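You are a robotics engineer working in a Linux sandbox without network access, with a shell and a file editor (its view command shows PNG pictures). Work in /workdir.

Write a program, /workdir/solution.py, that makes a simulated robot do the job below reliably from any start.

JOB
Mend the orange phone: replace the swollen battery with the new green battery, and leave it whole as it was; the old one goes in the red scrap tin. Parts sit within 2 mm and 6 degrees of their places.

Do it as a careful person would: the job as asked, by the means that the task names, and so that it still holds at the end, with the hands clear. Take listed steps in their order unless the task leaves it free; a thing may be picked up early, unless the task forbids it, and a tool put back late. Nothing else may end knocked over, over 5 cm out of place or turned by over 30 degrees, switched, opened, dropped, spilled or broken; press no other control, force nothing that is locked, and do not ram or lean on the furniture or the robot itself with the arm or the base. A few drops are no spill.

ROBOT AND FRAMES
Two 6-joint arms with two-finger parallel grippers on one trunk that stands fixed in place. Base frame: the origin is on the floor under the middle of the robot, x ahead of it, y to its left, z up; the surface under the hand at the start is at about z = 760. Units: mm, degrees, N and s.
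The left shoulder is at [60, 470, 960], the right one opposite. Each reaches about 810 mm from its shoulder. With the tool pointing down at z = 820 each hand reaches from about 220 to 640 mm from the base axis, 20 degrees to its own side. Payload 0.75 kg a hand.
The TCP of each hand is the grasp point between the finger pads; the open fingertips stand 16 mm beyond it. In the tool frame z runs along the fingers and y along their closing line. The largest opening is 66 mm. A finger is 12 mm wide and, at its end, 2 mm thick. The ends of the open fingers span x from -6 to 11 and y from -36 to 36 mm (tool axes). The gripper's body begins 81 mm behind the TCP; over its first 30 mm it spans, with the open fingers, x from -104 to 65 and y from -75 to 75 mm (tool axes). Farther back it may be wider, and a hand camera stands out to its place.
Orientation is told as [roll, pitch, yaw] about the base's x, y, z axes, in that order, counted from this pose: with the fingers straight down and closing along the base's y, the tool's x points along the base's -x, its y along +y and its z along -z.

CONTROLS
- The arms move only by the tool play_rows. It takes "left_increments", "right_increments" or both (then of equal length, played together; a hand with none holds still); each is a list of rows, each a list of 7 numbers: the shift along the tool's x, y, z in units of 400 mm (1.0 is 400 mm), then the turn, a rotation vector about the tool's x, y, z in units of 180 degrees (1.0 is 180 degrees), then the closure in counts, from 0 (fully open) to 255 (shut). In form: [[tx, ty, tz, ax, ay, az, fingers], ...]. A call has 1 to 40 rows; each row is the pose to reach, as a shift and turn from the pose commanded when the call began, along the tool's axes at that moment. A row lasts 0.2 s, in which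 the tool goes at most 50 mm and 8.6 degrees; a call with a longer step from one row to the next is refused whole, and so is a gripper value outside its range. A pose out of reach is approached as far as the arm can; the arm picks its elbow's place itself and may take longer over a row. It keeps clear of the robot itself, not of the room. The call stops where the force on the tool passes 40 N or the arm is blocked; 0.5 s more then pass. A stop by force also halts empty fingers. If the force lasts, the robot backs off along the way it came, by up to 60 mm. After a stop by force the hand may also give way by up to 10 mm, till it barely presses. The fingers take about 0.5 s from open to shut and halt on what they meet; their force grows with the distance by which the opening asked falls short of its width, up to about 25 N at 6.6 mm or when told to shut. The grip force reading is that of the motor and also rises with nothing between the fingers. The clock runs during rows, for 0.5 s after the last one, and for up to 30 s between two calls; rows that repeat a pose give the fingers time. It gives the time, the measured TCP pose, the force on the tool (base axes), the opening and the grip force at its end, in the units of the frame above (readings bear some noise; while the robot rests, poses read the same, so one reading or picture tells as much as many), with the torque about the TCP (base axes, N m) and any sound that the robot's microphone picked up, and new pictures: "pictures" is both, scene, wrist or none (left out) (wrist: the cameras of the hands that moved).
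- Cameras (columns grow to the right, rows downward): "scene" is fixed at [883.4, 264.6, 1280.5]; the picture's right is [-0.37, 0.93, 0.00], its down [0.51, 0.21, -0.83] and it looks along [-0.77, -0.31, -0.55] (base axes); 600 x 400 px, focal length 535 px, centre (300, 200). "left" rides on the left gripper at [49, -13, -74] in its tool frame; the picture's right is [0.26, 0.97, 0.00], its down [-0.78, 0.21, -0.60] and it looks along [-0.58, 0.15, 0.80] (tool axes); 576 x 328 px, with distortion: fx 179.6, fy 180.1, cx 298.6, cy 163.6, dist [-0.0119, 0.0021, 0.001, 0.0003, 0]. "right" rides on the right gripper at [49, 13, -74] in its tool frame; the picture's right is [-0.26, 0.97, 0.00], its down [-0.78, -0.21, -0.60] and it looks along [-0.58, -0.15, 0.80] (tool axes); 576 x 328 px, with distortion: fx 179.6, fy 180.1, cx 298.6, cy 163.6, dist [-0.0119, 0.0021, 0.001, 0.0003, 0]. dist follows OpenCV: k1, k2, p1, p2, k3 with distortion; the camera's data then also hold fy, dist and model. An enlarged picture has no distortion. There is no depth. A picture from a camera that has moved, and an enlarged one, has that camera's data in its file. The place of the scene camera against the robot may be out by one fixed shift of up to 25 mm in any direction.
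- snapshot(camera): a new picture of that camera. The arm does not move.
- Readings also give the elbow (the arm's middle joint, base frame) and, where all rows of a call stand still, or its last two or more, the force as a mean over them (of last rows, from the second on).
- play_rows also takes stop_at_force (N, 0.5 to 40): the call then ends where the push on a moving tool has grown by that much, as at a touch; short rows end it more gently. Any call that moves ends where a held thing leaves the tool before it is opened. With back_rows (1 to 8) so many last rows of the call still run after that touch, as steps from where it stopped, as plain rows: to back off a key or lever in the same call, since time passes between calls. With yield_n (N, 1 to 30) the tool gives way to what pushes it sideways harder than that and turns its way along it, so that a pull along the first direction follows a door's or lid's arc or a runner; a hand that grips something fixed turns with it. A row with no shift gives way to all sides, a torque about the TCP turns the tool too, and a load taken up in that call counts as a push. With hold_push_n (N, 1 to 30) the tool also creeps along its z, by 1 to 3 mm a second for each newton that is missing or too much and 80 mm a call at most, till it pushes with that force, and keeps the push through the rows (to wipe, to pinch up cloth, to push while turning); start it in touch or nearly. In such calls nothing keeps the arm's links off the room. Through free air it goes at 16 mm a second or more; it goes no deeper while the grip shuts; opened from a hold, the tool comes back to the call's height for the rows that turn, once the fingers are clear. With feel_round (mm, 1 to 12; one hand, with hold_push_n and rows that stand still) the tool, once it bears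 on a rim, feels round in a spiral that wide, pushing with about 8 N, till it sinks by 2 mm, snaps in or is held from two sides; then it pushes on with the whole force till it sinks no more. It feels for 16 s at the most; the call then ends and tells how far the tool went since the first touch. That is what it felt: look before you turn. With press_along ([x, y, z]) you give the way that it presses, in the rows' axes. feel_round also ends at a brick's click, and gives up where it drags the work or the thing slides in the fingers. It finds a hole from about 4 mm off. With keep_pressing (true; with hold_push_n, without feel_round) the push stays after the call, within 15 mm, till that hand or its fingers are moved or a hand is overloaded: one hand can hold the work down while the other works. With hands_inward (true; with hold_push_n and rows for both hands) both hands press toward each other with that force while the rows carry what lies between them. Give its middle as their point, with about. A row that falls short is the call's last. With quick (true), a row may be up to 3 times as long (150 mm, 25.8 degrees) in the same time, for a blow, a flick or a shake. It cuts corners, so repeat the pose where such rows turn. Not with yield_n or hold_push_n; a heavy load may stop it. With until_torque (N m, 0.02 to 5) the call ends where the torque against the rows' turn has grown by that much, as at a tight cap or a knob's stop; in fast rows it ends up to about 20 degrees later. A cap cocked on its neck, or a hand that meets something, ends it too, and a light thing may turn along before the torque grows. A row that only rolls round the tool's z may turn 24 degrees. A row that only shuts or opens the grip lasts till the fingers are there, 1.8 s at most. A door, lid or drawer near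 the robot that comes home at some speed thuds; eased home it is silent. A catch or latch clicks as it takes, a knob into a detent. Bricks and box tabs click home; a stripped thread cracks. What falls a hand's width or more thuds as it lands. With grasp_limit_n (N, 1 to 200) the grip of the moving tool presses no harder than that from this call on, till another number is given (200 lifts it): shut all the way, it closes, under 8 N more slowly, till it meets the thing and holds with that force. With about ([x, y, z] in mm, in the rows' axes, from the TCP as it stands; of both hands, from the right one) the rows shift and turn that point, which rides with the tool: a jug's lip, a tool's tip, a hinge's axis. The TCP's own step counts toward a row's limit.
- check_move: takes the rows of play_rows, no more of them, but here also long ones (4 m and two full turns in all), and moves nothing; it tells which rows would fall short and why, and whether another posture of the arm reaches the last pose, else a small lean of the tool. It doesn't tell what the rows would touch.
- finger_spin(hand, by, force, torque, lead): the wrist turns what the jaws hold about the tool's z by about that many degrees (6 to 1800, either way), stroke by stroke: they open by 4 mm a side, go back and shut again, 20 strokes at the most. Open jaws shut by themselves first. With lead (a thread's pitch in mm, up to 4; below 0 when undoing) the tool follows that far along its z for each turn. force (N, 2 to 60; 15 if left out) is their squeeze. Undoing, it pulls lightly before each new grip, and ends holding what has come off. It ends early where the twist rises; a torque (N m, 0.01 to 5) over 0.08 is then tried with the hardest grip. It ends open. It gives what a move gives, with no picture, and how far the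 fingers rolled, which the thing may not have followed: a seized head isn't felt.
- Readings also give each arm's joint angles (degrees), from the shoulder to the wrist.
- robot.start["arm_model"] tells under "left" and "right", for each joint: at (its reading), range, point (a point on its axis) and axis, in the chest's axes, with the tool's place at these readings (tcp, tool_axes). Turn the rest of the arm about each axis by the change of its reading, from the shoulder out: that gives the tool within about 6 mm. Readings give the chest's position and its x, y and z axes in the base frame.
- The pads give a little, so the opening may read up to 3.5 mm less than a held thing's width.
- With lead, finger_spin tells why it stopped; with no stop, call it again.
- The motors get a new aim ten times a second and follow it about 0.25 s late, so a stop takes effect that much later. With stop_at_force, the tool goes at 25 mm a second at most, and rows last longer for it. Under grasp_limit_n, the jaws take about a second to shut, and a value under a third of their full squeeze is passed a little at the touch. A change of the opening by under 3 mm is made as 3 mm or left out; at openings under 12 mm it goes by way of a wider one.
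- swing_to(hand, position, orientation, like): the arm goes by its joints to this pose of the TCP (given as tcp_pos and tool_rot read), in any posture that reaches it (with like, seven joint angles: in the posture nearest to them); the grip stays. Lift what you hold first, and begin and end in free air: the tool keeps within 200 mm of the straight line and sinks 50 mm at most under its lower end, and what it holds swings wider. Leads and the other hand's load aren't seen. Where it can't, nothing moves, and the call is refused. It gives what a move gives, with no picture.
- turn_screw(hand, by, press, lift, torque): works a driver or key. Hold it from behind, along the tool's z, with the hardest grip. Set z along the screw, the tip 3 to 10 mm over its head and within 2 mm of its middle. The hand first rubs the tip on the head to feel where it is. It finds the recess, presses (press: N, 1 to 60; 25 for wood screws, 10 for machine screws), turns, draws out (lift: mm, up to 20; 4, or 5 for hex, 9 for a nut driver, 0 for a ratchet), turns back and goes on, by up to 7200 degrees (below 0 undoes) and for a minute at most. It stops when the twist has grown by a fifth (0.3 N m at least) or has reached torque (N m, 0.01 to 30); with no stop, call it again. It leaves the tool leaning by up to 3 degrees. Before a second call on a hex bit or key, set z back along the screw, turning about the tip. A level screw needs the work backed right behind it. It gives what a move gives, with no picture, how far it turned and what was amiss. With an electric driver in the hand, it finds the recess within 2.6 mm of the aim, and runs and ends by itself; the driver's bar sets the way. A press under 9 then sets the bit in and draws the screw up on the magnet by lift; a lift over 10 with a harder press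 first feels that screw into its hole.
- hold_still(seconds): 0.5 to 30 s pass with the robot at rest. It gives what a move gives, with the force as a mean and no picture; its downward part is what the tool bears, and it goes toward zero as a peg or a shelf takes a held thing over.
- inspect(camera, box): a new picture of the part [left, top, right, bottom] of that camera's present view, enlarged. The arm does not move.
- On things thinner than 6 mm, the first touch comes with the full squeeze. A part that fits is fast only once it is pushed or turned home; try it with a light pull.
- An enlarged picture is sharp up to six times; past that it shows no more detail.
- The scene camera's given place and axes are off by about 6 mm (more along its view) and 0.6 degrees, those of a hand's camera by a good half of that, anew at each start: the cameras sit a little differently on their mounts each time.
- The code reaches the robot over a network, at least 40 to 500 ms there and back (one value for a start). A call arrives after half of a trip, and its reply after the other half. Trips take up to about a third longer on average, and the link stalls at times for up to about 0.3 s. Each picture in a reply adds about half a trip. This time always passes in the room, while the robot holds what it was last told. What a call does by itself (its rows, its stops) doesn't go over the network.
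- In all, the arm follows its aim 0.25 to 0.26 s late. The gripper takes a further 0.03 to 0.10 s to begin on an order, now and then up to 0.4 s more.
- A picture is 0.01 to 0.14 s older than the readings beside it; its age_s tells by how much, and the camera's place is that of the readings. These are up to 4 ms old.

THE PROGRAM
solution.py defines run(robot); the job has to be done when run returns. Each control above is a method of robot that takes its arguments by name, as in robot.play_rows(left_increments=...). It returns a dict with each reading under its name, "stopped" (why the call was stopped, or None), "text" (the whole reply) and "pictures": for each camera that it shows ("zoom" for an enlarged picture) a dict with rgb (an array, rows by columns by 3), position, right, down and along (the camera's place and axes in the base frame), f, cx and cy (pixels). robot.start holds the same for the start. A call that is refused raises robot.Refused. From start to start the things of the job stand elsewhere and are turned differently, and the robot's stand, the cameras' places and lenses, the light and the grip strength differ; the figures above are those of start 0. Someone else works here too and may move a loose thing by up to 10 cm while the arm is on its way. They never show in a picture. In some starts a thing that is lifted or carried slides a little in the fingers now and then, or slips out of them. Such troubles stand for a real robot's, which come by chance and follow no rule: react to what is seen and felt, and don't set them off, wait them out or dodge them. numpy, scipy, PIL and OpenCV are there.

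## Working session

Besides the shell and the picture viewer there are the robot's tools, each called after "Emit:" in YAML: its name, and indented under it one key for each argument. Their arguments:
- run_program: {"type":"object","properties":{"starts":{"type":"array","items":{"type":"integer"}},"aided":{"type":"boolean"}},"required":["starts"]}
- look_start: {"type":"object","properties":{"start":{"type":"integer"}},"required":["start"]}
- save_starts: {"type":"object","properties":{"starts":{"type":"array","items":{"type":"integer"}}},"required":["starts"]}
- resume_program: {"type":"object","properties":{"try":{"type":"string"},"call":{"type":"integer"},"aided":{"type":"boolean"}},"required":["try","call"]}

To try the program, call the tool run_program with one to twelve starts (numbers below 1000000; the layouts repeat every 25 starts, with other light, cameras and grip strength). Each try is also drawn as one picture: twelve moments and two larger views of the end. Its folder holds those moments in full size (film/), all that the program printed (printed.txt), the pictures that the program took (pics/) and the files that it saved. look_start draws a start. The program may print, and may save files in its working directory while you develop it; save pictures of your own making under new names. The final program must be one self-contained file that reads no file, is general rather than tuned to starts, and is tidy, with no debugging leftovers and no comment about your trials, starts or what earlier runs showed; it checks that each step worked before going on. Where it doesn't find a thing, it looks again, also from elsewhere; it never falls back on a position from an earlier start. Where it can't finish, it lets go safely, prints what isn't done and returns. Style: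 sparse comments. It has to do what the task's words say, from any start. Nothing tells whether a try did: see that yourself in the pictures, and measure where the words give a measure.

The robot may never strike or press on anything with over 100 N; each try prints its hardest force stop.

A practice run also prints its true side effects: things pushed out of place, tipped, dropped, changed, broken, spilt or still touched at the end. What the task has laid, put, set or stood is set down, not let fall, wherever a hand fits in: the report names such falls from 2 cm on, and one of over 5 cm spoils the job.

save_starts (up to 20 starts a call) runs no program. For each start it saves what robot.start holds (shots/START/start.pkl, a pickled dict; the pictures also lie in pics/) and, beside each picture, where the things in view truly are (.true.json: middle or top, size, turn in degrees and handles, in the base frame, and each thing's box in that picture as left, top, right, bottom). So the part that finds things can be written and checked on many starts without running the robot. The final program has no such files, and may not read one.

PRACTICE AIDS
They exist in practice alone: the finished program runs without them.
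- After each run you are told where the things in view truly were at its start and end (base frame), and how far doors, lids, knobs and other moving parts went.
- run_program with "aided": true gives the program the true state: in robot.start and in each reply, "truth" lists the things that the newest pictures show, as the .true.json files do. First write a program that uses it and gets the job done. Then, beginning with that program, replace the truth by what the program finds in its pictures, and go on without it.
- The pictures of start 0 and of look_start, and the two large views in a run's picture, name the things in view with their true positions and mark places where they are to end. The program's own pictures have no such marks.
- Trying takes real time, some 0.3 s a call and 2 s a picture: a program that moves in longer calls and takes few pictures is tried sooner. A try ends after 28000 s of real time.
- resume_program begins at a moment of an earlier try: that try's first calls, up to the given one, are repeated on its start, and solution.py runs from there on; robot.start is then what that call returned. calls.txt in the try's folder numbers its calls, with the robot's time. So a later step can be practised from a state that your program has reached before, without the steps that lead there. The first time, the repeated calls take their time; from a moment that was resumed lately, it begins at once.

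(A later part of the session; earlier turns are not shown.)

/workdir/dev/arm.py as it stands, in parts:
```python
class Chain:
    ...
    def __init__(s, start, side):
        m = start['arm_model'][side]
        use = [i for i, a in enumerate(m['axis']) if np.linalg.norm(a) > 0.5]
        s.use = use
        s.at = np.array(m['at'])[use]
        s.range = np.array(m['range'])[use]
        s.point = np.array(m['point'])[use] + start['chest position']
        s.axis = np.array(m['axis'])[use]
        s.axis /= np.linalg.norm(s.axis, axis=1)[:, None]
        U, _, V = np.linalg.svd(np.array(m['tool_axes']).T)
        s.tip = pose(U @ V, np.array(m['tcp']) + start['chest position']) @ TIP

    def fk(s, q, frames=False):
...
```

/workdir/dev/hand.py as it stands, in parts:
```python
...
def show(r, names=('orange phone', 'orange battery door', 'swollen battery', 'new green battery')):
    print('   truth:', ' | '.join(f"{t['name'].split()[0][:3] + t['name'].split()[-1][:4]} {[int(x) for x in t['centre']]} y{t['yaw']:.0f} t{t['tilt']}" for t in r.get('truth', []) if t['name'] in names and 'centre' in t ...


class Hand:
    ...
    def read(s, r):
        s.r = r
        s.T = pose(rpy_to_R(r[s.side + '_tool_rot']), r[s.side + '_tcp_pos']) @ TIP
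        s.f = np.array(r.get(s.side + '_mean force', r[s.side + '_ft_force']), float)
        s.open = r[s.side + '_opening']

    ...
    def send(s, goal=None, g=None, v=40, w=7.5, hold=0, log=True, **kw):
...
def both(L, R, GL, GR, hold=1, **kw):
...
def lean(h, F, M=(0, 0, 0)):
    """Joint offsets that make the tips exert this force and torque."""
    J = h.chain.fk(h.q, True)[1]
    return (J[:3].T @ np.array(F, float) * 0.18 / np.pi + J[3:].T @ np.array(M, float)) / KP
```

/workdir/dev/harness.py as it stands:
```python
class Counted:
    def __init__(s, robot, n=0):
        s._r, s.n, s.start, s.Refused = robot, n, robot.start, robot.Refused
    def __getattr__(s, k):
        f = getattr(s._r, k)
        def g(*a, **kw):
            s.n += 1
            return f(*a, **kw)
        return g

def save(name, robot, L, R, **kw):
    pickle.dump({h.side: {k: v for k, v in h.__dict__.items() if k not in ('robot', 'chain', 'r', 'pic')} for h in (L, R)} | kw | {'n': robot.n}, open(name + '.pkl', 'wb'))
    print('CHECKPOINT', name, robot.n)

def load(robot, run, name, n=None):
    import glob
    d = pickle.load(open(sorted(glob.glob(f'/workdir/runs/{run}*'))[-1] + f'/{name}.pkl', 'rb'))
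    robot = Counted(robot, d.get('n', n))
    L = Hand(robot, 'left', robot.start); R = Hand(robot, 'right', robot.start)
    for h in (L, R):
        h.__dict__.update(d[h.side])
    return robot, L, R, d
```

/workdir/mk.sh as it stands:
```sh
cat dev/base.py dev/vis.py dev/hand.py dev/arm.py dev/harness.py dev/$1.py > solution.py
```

View /workdir/pics/m.png

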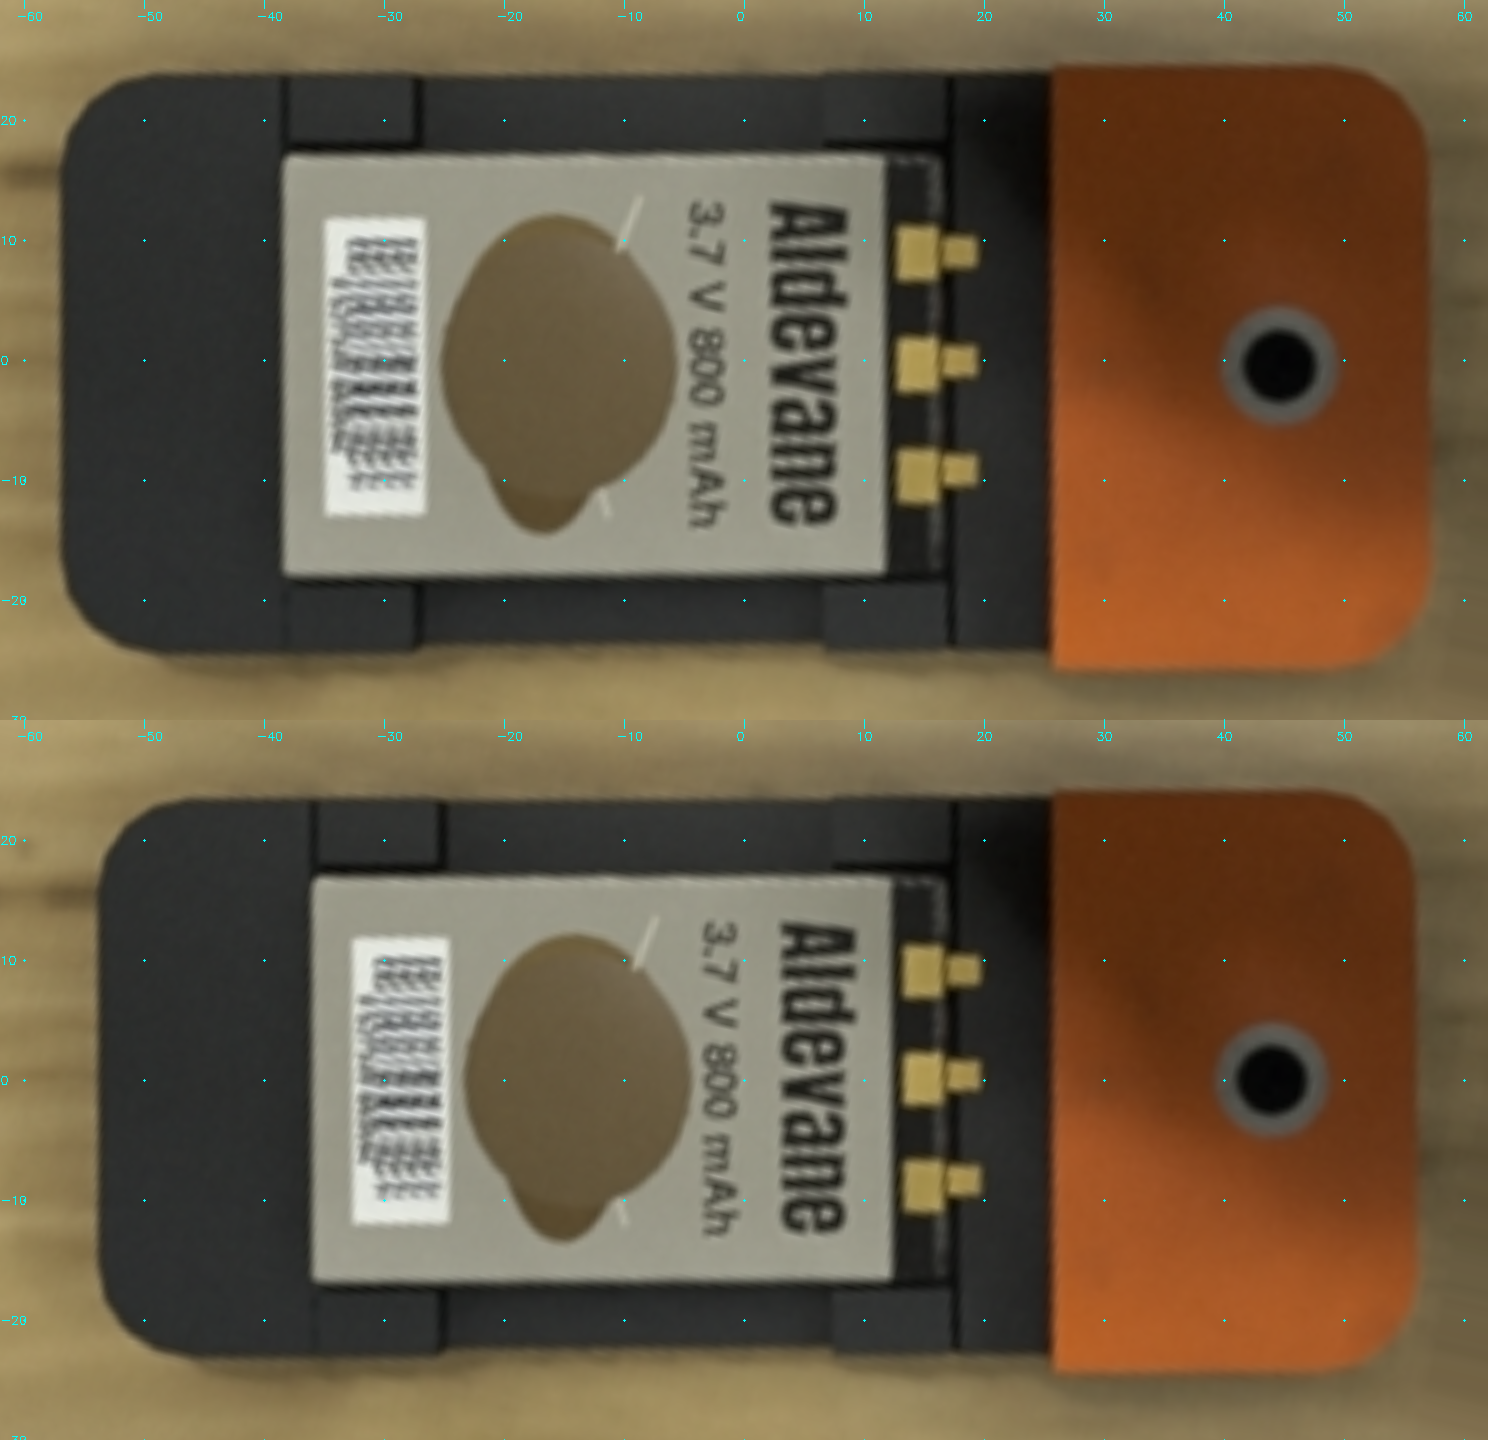

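```bash
cd /workdir
cat > dev/e3.py <<'E'
def run(robot):
    robot, L, R, d = load(robot, '017', 'state', 51)
    W, WR = d['W'], d['WR']
    T0 = L.T.copy()
    L.f = np.array([-2.48, 4.34, 3.33])
    for k in range(9):
        F = np.array([0, 1.5, 1.5 * k])
        r = both(L, R, L.chain.fk(L.qc + lean(L, (F + L.f) * 0.8)), R.chain.fk(R.qc + lean(R, [0, 0, -4.0 if k < 3 else 0])), hold=3); show(r)
        if 'pop' in r['text']: break
    for k in range(4):
        if L.T[2, 3] - T0[2, 3] > 9: break
        L.send(L.chain.fk(L.qc + lean(L, [0, 0.7, 3.0])), hold=2); show(L.r)
    robot.snapshot(camera='left'); robot.snapshot(camera='right')
E
sh mk.sh e3
```

```text
(no output)
```

Emit:
resume_program:
  try: "017_start0"
  call: 51
  aided: true

```text
start 0: the program ran to its end; ended at 90 s after 15 calls; force stops 0; side effects: rp phone is still touched; rp cover is still touched; picture: runs/021_start0/film.png
truly, at the start (base frame, mm): orange phone middle [422.0, 54.0, 767.0], turned -109.0 degrees; new green battery middle [419.0, -75.0, 779.0], turned -59.0 degrees; orange battery door middle [408.0, 59.0, 772.0], turned -109.0 degrees; red scrap tin top [437.0, 191.0, 764.0], turned -97.0 degrees; battery rest middle [419.0, -75.0, 768.0], turned -59.0 degrees; red scrap tin middle [437.0, 191.0, 771.0], turned -97.0 degrees; star screwdriver middle [612.0, -102.0, 765.0], turned 1.0 degrees; flat screwdriver middle [612.0, -74.0, 765.0], turned 4.0 degrees; cross-head screwdriver middle [612.0, -130.0, 765.0], turned -2.0 degrees
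truly, at the end (base frame, mm): orange phone middle [332.0, 14.0, 767.0], turned -180.0 degrees; new green battery middle [419.0, -75.0, 779.0], turned -59.0 degrees; orange battery door middle [332.0, 29.0, 778.0], turned 180.0 degrees; swollen battery middle [332.0, 24.0, 769.0], turned -180.0 degrees; red scrap tin top [437.0, 191.0, 764.0], turned -97.0 degrees; battery rest middle [419.0, -75.0, 768.0], turned -59.0 degrees; red scrap tin middle [437.0, 191.0, 771.0], turned -97.0 degrees; flat screwdriver middle [612.0, -74.0, 765.0], turned 4.0 degrees; star screwdriver middle [612.0, -102.0, 765.0], turned 1.0 degrees; plastic pry tool middle [610.0, -35.0, 762.0], turned 2.0 degrees; cross-head screwdriver middle [612.0, -130.0, 765.0], turned -2.0 degrees; scrap tray middle [610.0, 210.0, 775.0], turned -87.0 degrees; cleaning brush middle [620.0, -195.0, 768.0], turned 0.0 degrees
.6 left at [331.02  40.1  769.83] lag [-1.58  4.72 -4.6   0.78  0.03  0.23] F [-0.25 -1.25 -5.3 ] M [0.05, -0.06, 0.01] open 48.8  
t78.6 right at [332.04  -0.13 762.47] lag [19.52 20.87 31.57  3.83 -2.41 -1.25] F [-0.02 -1.86 24.63] M [0.12, -0.23, -0.16] open 47.7  
   truth: oraphon [332, 15, 767] y-180 t0 | newbatt [419, -75, 779] y-59 t0 | oradoor [332, 30, 772] y-180 t0
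t80.2 left at [331.02  40.1  769.83] lag [-2.69  6.94 -8.51  1.26  0.3   0.21] F [-0.82  0.07 -6.07] M [0.02, -0.15, 0.01] open 48.8  
t80.2 right at [332.04  -0.13 762.37] lag [19.53 20.87 31.48  3.83 -2.41 -1.25] F [ 0.03 -2.34 25.16] M [0.17, -0.24, -0.12] open 47.7  
   truth: oraphon [332, 15, 767] y-180 t0 | newbatt [419, -75, 779] y-59 t0 | oradoor [332, 30, 772] y-180 t0
t81.9 left at [330.99  40.1  769.83] lag [ -3.96   8.15 -12.15   1.61   0.61   0.15] F [-1.14  1.23 -8.44] M [0.01, -0.26, 0.1] open 48.8  
t81.9 right at [332.06  -0.13 762.47] lag [19.55 20.87 31.58  3.82 -2.41 -1.35] F [ 0.09 -2.11 26.95] M [0.2, -0.13, -0.11] open 47.7  
   truth: oraphon [332, 15, 767] y-180 t0 | newbatt [419, -75, 779] y-59 t0 | oradoor [332, 30, 772] y-180 t0
t83.5 left at [330.97  40.1  769.83] lag [ -5.18   7.36 -13.88   1.65   0.68  -0.02] F [-0.25 -0.9  -8.88] M [-0.03, -0.3, 0.11] open 48.8  
t83.5 right at [332.06  -0.13 762.47] lag [19.55 20.88 31.58  3.82 -2.41 -1.35] F [ 0.78 -0.9  26.91] M [0.17, -0.1, -0.05] open 47.7  
   truth: oraphon [332, 15, 767] y-180 t0 | newbatt [419, -75, 779] y-59 t0 | oradoor [332, 30, 772] y-180 t0
t84.9 left g255 at [331.56  39.47 772.35] lag [ -6.94   7.73 -15.07   1.94   0.87  -0.45] F [-3.02  3.11 -3.37] open 48.8 25.0  ['heard: pop']
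   truth: oraphon [332, 15, 767] y-180 t0 | newbatt [419, -75, 779] y-59 t0 | oradoor [332, 30, 774] y180 t3
t86.3 left g255 at [331.56  39.37 772.65] lag [ -9.28   8.61 -18.51   2.33   1.16  -0.6 ] F [-3.48  4.15 -4.66] open 48.8 25.3  
   truth: oraphon [332, 15, 767] y-180 t0 | newbatt [419, -75, 779] y-59 t0 | oradoor [332, 30, 774] y180 t3
t87.7 left g255 at [331.54  39.35 774.76] lag [-11.63   9.52 -20.16   2.63   1.45  -0.85] F [-4.63  4.33 -6.01] open 48.8 25.0  
   truth: oraphon [332, 15, 767] y-180 t0 | newbatt [419, -75, 779] y-59 t0 | oradoor [332, 30, 775] y180 t5
t89.1 left g255 at [331.96  38.47 777.8 ] lag [-13.53   9.56 -20.91   2.72   1.67  -0.97] F [-6.15  6.11 -5.83] open 48.8 25.2  
   truth: oraphon [332, 15, 767] y-180 t0 | newbatt [419, -75, 779] y-59 t0 | oradoor [332, 29, 777] y180 t9
```

```bash
cd /workdir; grep -v right runs/021_start0/printed.txt | cut -c1-170 | sed 's/newbatt[^|]*|//'
```

```text
t70.5 left at [330.9   40.05 769.86] lag [ 1.86 -1.48  8.03 -0.77 -0.65  0.35] F [-1.36  1.03  0.26] M [-0.25, -0.02, 0.04] open 48.8  
   truth: oraphon [332, 15, 767] y-180 t0 |  oradoor [332, 30, 772] y-180 t0
t72.2 left at [330.93  40.17 769.75] lag [ 2.17 -2.76  8.15 -0.88 -0.86  0.4 ] F [ 0.61 -2.89 -0.09] M [-0.02, -0.12, 0.06] open 48.8  
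   truth: oraphon [332, 15, 767] y-180 t0 |  oradoor [332, 30, 772] y-180 t0
t73.8 left at [331.03  40.17 769.75] lag [ 0.82  0.71  3.79 -0.23 -0.49  0.36] F [ 0.12 -1.52 -2.  ] M [0.07, 0.13, 0.05] open 48.8  
   truth: oraphon [332, 15, 767] y-180 t0 |  oradoor [332, 30, 772] y-180 t0
t75.4 left at [331.03  40.12 769.82] lag [-0.51  2.21  1.01  0.33 -0.28  0.29] F [-1.68  1.3  -3.56] M [-0.1, -0.17, 0.06] open 48.8  
   truth: oraphon [332, 15, 767] y-180 t0 |  oradoor [332, 30, 772] y-180 t0
t77.0 left at [331.03  40.12 769.82] lag [ 0.02  1.15  0.81  0.17 -0.38  0.36] F [ 0.08 -2.   -2.99] M [0.06, -0.05, 0.02] open 48.8  
   truth: oraphon [332, 15, 767] y-180 t0 |  oradoor [332, 30, 772] y-180 t0
t78.6 left at [331.02  40.1  769.83] lag [-1.58  4.72 -4.6   0.78  0.03  0.23] F [-0.25 -1.25 -5.3 ] M [0.05, -0.06, 0.01] open 48.8  
   truth: oraphon [332, 15, 767] y-180 t0 |  oradoor [332, 30, 772] y-180 t0
t80.2 left at [331.02  40.1  769.83] lag [-2.69  6.94 -8.51  1.26  0.3   0.21] F [-0.82  0.07 -6.07] M [0.02, -0.15, 0.01] open 48.8  
   truth: oraphon [332, 15, 767] y-180 t0 |  oradoor [332, 30, 772] y-180 t0
t81.9 left at [330.99  40.1  769.83] lag [ -3.96   8.15 -12.15   1.61   0.61   0.15] F [-1.14  1.23 -8.44] M [0.01, -0.26, 0.1] open 48.8  
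   truth: oraphon [332, 15, 767] y-180 t0 |  oradoor [332, 30, 772] y-180 t0
t83.5 left at [330.97  40.1  769.83] lag [ -5.18   7.36 -13.88   1.65   0.68  -0.02] F [-0.25 -0.9  -8.88] M [-0.03, -0.3, 0.11] open 48.8  
   truth: oraphon [332, 15, 767] y-180 t0 |  oradoor [332, 30, 772] y-180 t0
t84.9 left g255 at [331.56  39.47 772.35] lag [ -6.94   7.73 -15.07   1.94   0.87  -0.45] F [-3.02  3.11 -3.37] open 48.8 25.0  ['heard: pop']
   truth: oraphon [332, 15, 767] y-180 t0 |  oradoor [332, 30, 774] y180 t3
t86.3 left g255 at [331.56  39.37 772.65] lag [ -9.28   8.61 -18.51   2.33   1.16  -0.6 ] F [-3.48  4.15 -4.66] open 48.8 25.3  
   truth: oraphon [332, 15, 767] y-180 t0 |  oradoor [332, 30, 774] y180 t3
t87.7 left g255 at [331.54  39.35 774.76] lag [-11.63   9.52 -20.16   2.63   1.45  -0.85] F [-4.63  4.33 -6.01] open 48.8 25.0  
   truth: oraphon [332, 15, 767] y-180 t0 |  oradoor [332, 30, 775] y180 t5
t89.1 left g255 at [331.96  38.47 777.8 ] lag [-13.53   9.56 -20.91   2.72   1.67  -0.97] F [-6.15  6.11 -5.83] open 48.8 25.2  
   truth: oraphon [332, 15, 767] y-180 t0 |  oradoor [332, 29, 777] y180 t9
```

```bash
cd /workdir; mkdir -p src; cat > src/geo.py <<'E'
"""Replaces the swollen battery of the orange phone.

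Lengths are in mm and angles in degrees. A thing's frame lies at the middle of its underside,
x toward the lens or the contacts; the door's frame is the phone's, raised to the deck.
"""
import cv2
import numpy as np
from scipy.spatial.transform import Rotation


class Trouble(Exception):
    pass


def frame(R=np.eye(3), p=(0, 0, 0)):
    T = np.eye(4)
    T[:3, :3], T[:3, 3] = R, p
    return T


def pose(x=0, y=0, z=0, roll=0, pitch=0, yaw=0):
    return frame(Rotation.from_euler('xyz', (roll, pitch, yaw), degrees=True).as_matrix(), (x, y, z))


def inv(T):
    return frame(T[:3, :3].T, -T[:3, :3].T @ T[:3, 3])


def apply(T, P):
    return np.asarray(P, float) @ T[:3, :3].T + T[:3, 3]


def delta(x):
    return frame(Rotation.from_rotvec(x[3:], degrees=True).as_matrix(), x[:3])


def undelta(T):
    return np.r_[T[:3, 3], Rotation.from_matrix(T[:3, :3]).as_rotvec(degrees=True)]


def error(A, B):
    """Shift and turn from B to A, in the axes that both are given in."""
    return np.r_[A[:3, 3] - B[:3, 3], Rotation.from_matrix(A[:3, :3] @ B[:3, :3].T).as_rotvec(degrees=True)]


def upright(axes):
    U, _, V = np.linalg.svd(np.array(axes, float).T)
    return U @ V


def heading(T):
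    return np.degrees(np.arctan2(T[1, 0], T[0, 0]))


def lean_of(T):
    return np.degrees(np.arccos(np.clip(T[2, 2], -1, 1)))


def raised(T, dz):
    return frame(p=(0, 0, dz)) @ T


def lattice(*axes):
    return np.stack(np.meshgrid(*axes, indexing='ij'), -1).reshape(-1, len(axes)).astype(float)


DOWN = frame(np.diag([-1.0, 1.0, -1.0]))
TIP = frame(p=(4.5, 0, 16))


def tips(x=0, y=0, z=0, pitch=0, yaw=0):
    """A pose of the fingertips; a positive pitch leans the hand away from its camera."""
    return pose(x, y, z, 0, pitch, yaw) @ DOWN

E
cat > src/see.py <<'E'

ORANGE, DARK, LIGHT, GREEN, RED = range(5)


class Picture:
    def __init__(s, data, place=None):
        s.data = data
        s.rgb = data['rgb'].astype(np.float32)
        s.place = frame(upright([data['right'], data['down'], data['along']]), data['position']) if place is None else place
        s.hidden = np.zeros(s.rgb.shape[:2], np.float32)
        r, g, b = cv2.split(cv2.GaussianBlur(s.rgb, (0, 0), 0.8))
        total = r + g + b + 60
        light = (total / 600) ** 0.5 * 2.5
        s.features = np.stack([(r - g) / total * 6, -light, light, (g - r) / total * 6, (r - g) / total * 5])

    def pixels(s, P):
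        d = s.data
        C = apply(inv(s.place), P)
        x, y = (C[..., i] / np.maximum(C[..., 2], 1) for i in (0, 1))
        if 'dist' in d:
            k1, k2, p1, p2, k3 = d['dist']
            r = np.minimum(x * x + y * y, 5)
            k = 1 + r * (k1 + r * (k2 + r * k3))
            x, y = x * k + 2 * p1 * x * y + p2 * (r + 2 * x * x), y * k + p1 * (r + 2 * y * y) + 2 * p2 * x * y
        return np.stack([d['cx'] - 0.5 + d['f'] * x, d['cy'] - 0.5 + d.get('fy', d['f']) * y], -1)

    def hide(s, P):
        """Marks what lies behind the convex body with these corners."""
        hull = cv2.convexHull(np.clip(s.pixels(P), -5000, 5000).astype(np.int32))
        cv2.fillConvexPoly(s.hidden, hull, 1)

    def shows(s, uv):
        return sample(s.hidden, uv, outside=1) < 0.01


def sample(image, uv, outside=None):
    flat = uv.reshape(len(uv), -1, 2).astype(np.float32)
    border = dict(borderMode=cv2.BORDER_REPLICATE) if outside is None else dict(borderValue=outside)
    return cv2.remap(image, flat, None, cv2.INTER_LINEAR, **border).reshape(uv.shape[:-1] + image.shape[2:])


def outline(u0, u1, half, r0=0.0, r1=0.0, step=1.5):
    """Points and outward normals round a rectangle with corner radii r0 at u0 and r1 at u1."""
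    out = []
    for u, r, s in ((u0, r0, -1), (u1, r1, 1)):
        out += [(u, v, s, 0) for v in np.arange(-half + r + step / 2, half - r, step)]
        for t in (-1, 1):
            for a in np.arange(step / 2, r * np.pi / 2, step) / max(r, 1e-6):
                nu, nv = s * np.cos(a), t * np.sin(a)
                out.append((u - s * r + r * nu, t * (half - r) + r * nv, nu, nv))
    for t in (-1, 1):
        out += [(u, t * half, 0, t) for u in np.arange(u0 + r0 + step / 2, u1 - r1, step)]
    return np.array(out, float)


def walls(points, low, high, colour):
    """Edges of an upright wall: its foot where it faces the camera, its top where it doesn't."""
    u = points[:, 0]
    return np.c_[points, low + 0 * u, high + 0 * u, colour + 0 * u]


def prism(*parts):
    E = np.vstack(parts)

    def edges(eye):
        near = ((eye[:2] - E[:, :2]) * E[:, 2:4]).sum(1) > 0
        N = np.c_[E[:, 2:4], np.zeros(len(E))]
        return np.c_[E[:, :2], np.where(near, E[:, 4], E[:, 5])], N, np.cross(N, (0, 0, 1.0)), E[:, 6].astype(int)
    return edges


def finger_edges(opening):
    P, N, D = [], [], []
    for s in (-1, 1):
        y = s * opening / 2
        for start, along, normal in (((5, y, 0), (-10, 0, 0), (0, 0, 1)),
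                                     ((-5, y, 0), (-3.7, s * 0.95, -12), (-1, 0, 0.3)),
                                     ((5, y + s * 1.7, 0), (2.44, s * 5.2, -12), (0, s, 0.65))):
            P.append(start + np.linspace(0.12, 0.88, 16)[:, None] * along)
            N.append(np.tile(normal, (16, 1)))
            D.append(np.tile(along, (16, 1)) / 12)
    return lambda eye: (np.vstack(P), np.vstack(N).astype(float), np.vstack(D), np.full(96, DARK))


def finger_corners(opening, side, length=75, margin=0.0):
    return np.array([(x, side * (opening / 2 + y), margin - d) for d in (0, length)
                     for x in (-5 - 0.31 * d - margin, 5 + 0.2 * d + margin)
                     for y in (0.08 * d - margin, 1.7 + 0.43 * d + margin)])


def between(u, lo, hi):
    return (u > lo) & (u < hi)


def shapes():
    whole = outline(-56, 56, 24, 9, 9)
    cap, door = outline(26, 56, 24, 0, 9), outline(-56, 25.8, 24, 9, 0)
    lens = outline(39.4, 48.6, 4.6, 4.6, 4.6) * (1, 1, -1, -1)
    lens = walls(lens, 14.1, 14.1, ORANGE)
    body = whole[whole[:, 0] < 24]
    label = outline(-26.5, 22.4, 17)

    def skirt(points, top):
        return np.where(between(points[:, 0], -42, -18), top, top - 5)

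    return dict(
        shut=prism(walls(whole, np.where(whole[:, 0] > 26, 6.5, skirt(whole, 14)), 14, ORANGE), lens),
        open=prism(walls(cap, np.where(cap[:, 2] < 0, 9, 6.5), 14, ORANGE), lens,
                   walls(body, 0, np.where(between(body[:, 0], -27, 7), 6.5, 9), DARK)),
        door=prism(walls(door, skirt(door, 5), 5, ORANGE)),
        new=prism(walls(label, np.where(label[:, 2] > 0, 5.2, 0), 5.2, GREEN)),
        old=prism(walls(label, 5.2, 5.2, LIGHT)))


SHAPES = shapes()


def normals(pic, T, P, N, D):
    uv = pic.pixels(apply(T, P))
    t = pic.pixels(apply(T, P + 0.05 * D)) - uv
    n = np.c_[t[:, 1], -t[:, 0]] / (np.linalg.norm(t, axis=1)[:, None] + 1e-9)
    return uv, n * np.sign(((pic.pixels(apply(T, P + 0.05 * N)) - uv) * n).sum(1))[:, None]


def read_features(features, colour, uv):
    out = np.zeros(uv.shape[:-1], np.float32)
    for k in np.unique(colour):
        out[colour == k] = sample(features[k], uv[colour == k])
    return out


def best_shift(pic, T, shape, shifts, gap):
    """The shift, in the thing's axes, that puts the strongest steps of colour on its edges."""
    P, N, D, colour = shape(apply(inv(T), pic.place[:3, 3]))
    n = normals(pic, T, P, N, D)[1][:, None]
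    uv = pic.pixels(apply(T, P[:, None] + shifts))
    soft = {k: cv2.GaussianBlur(pic.features[k], (0, 0), gap / 2) for k in np.unique(colour)}
    step = read_features(soft, colour, uv - gap * n) - read_features(soft, colour, uv + gap * n)
    return T @ frame(p=shifts[(np.clip(step, -1, 1) * pic.shows(uv)).sum(0).argmax()])


def fit(pic, T, shape, radii, sigma):
    """Draws a shape's edges onto those of the picture. Gives the pose and the share of edges found."""
    prior = T
    for radius in radii:
        P, N, D, colour = shape(apply(inv(T), pic.place[:3, 3]))
        uv, n = normals(pic, T, P, N, D)
        shown = pic.shows(uv + 2 * n) & pic.shows(uv - 2 * n)
        if shown.sum() < 0.25 * len(P):
            return T, 0.0
        s = np.arange(-radius - 1, radius + 1.01, 0.5)
        line = uv[:, None] + s[None, :, None] * n[:, None]
        profile, clear = read_features(pic.features, colour, line), pic.shows(line)
        step = (profile[:, :-4] - profile[:, 4:]) * clear[:, :-4] * clear[:, 4:]
        k = np.clip(step.argmax(1), 1, step.shape[1] - 2)
        a, b, c = (step[np.arange(len(k)), k + j] for j in (-1, 0, 1))
        ok = shown & (b >= a) & (b >= c) & (b > 0.07)
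        target = (uv * n).sum(1) + s[k + 2] + 0.25 * (a - c) / np.minimum(a - 2 * b + c, -1e-9)
        for step_no in range(5):
            at = (pic.pixels(apply(T, P)) * n).sum(1)
            J = np.stack([(pic.pixels(apply(T @ delta(e * 0.01), P)) * n).sum(1) - at for e in np.eye(6)], 1) / 0.01
            scale = max(0.5, radius / (2 + 2 * step_no))
            w = ok * np.clip(b / 0.25, 0, 1) / (1 + ((target - at) / scale) ** 2) ** 2
            hold = np.diag((4 * scale / np.asarray(sigma, float)) ** 2)
            T = T @ delta(np.linalg.solve(J.T @ (J * w[:, None]) + hold, J.T @ (w * (target - at)) + hold @ undelta(inv(T) @ prior)))
    pic.last = dict(uv=uv, ok=ok, shown=shown, res=target - at, P=P, b=b)  #DEV
    return T, (ok & (np.abs(target - at) < 1.2)).sum() / shown.sum()

E
cat > /tmp/g3.py <<'E'
exec(open('src/geo.py').read()); exec(open('src/see.py').read())
import pickle,time
np.set_printoptions(suppress=True, precision=2, linewidth=200)
def draw(pic,z=2):
    im=cv2.resize(pic.rgb[...,::-1].astype(np.uint8),None,fx=z,fy=z,interpolation=cv2.INTER_CUBIC)
    L=pic.last
    for p,o,sh,r in zip(L['uv'],L['ok'],L['shown'],L['res']):
        c=(255,0,0) if not sh else (0,255,0) if o and abs(r)<0.6 else (0,255,255) if o and abs(r)<1.2 else (0,0,255)
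        cv2.circle(im,tuple(int(x) for x in (p+0.5)*z),2,c,-1)
    return im
ims=[]
for k in (0,2,3,4):
    d,T=pickle.load(open(f'runs/020_start0/v{k}.pkl','rb'))
    pic=Picture(d,np.eye(4))
    M=np.eye(4)
    ax=np.arange(-14,14.1,1.5)
    t=time.time()
    T=best_shift(pic,T,SHAPES['open'],lattice(ax,ax,[-6,0,6]),4)
    T,q=fit(pic,T,SHAPES['open'],(10,6,3,2),(50,50,50,20,20,20))
    ims.append(draw(pic,1.5))
    B,q2=fit(pic,T@pose(-10,0,6.5),SHAPES['old'],(4,3,2),(50,50,50,.1,.1,20))
    print(k,q,q2,undelta(inv(T)@B),time.time()-t, np.median(pic.last['b']))
cv2.imwrite('pics/m.png',np.vstack([np.hstack(ims[:2]),np.hstack(ims[2:])]))
E
python3 /tmp/g3.py
```

```text
0 1.0 1.0 [-9.65  0.16  6.68 -0.   -0.    0.05] 0.06440138816833496 0.63517314
2 0.684 0.9285714285714286 [-10.05  -0.     6.17   0.     0.     0.12] 0.040971994400024414 0.5220262
3 0.752 0.9910714285714286 [-10.22   0.31   6.03  -0.    -0.01  -0.04] 0.03781747817993164 0.5607884
4 0.8666666666666667 1.0 [-9.81 -0.1   6.95  0.   -0.    0.21] 0.03680586814880371 0.68613654
```

View /workdir/pics/m.png

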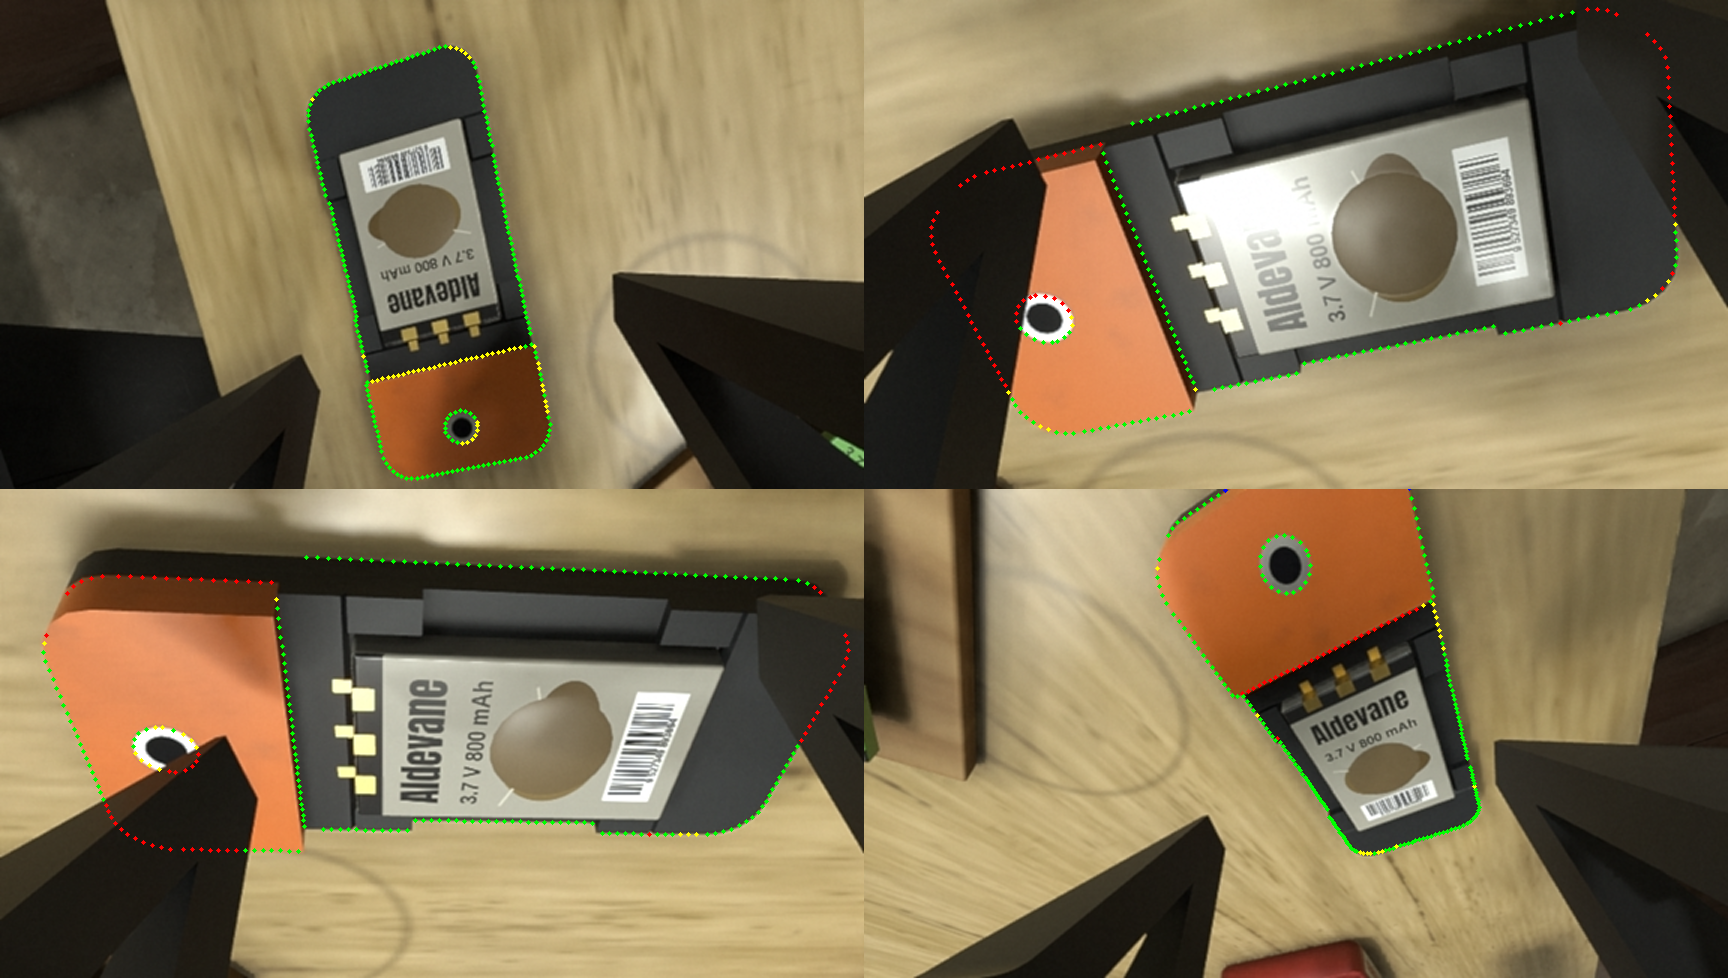

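```bash
cd /workdir; python3 - <<'E'
s=open('src/see.py').read()
s=s.replace("""        target = (uv * n).sum(1) + s[k + 2] + 0.25 * (a - c) / np.minimum(a - 2 * b + c, -1e-9)
""","""        target = (uv * n).sum(1) + s[k + 2] + halfway(pic, uv + s[k + 2, None] * n, n)
""")
s=s.replace('''def fit(pic''','''def halfway(pic, uv, n):
    """How far along n the colour is half way from one side's to the other's."""
    offset = np.zeros(len(uv))
    for _ in range(2):
        c = sample(pic.rgb, uv[:, None] + (offset[:, None] + np.arange(-3, 3.1, 0.5))[..., None] * n[:, None])
        inner, outer = c[:, :2].mean(1), c[:, -2:].mean(1)
        share = np.einsum('ijk,ik->ij', c[:, 2:-2] - outer[:, None], inner - outer) / (((inner - outer) ** 2).sum(1)[:, None] + 1)
        offset = np.clip(offset + (np.clip(share, -0.2, 1.2).mean(1) - 0.5) * 4.5, -2, 2)
    return offset


def fit(pic''')
open('src/see.py','w').write(s)
E
python3 /tmp/g3.py
```

```text
0 0.992 1.0 [-9.97  0.09  6.01 -0.   -0.    0.06] 0.0589289665222168 0.6418526
2 0.736 0.875 [-9.88  0.34  5.74 -0.01 -0.   -0.1 ] 0.043389320373535156 0.52091944
3 0.732 0.9285714285714286 [-10.85   1.2    5.21  -0.    -0.     0.26] 0.04076218605041504 0.5552472
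4 0.8672566371681416 1.0 [-10.24   0.09   6.32   0.    -0.    -0.01] 0.03828072547912598 0.67814374
```

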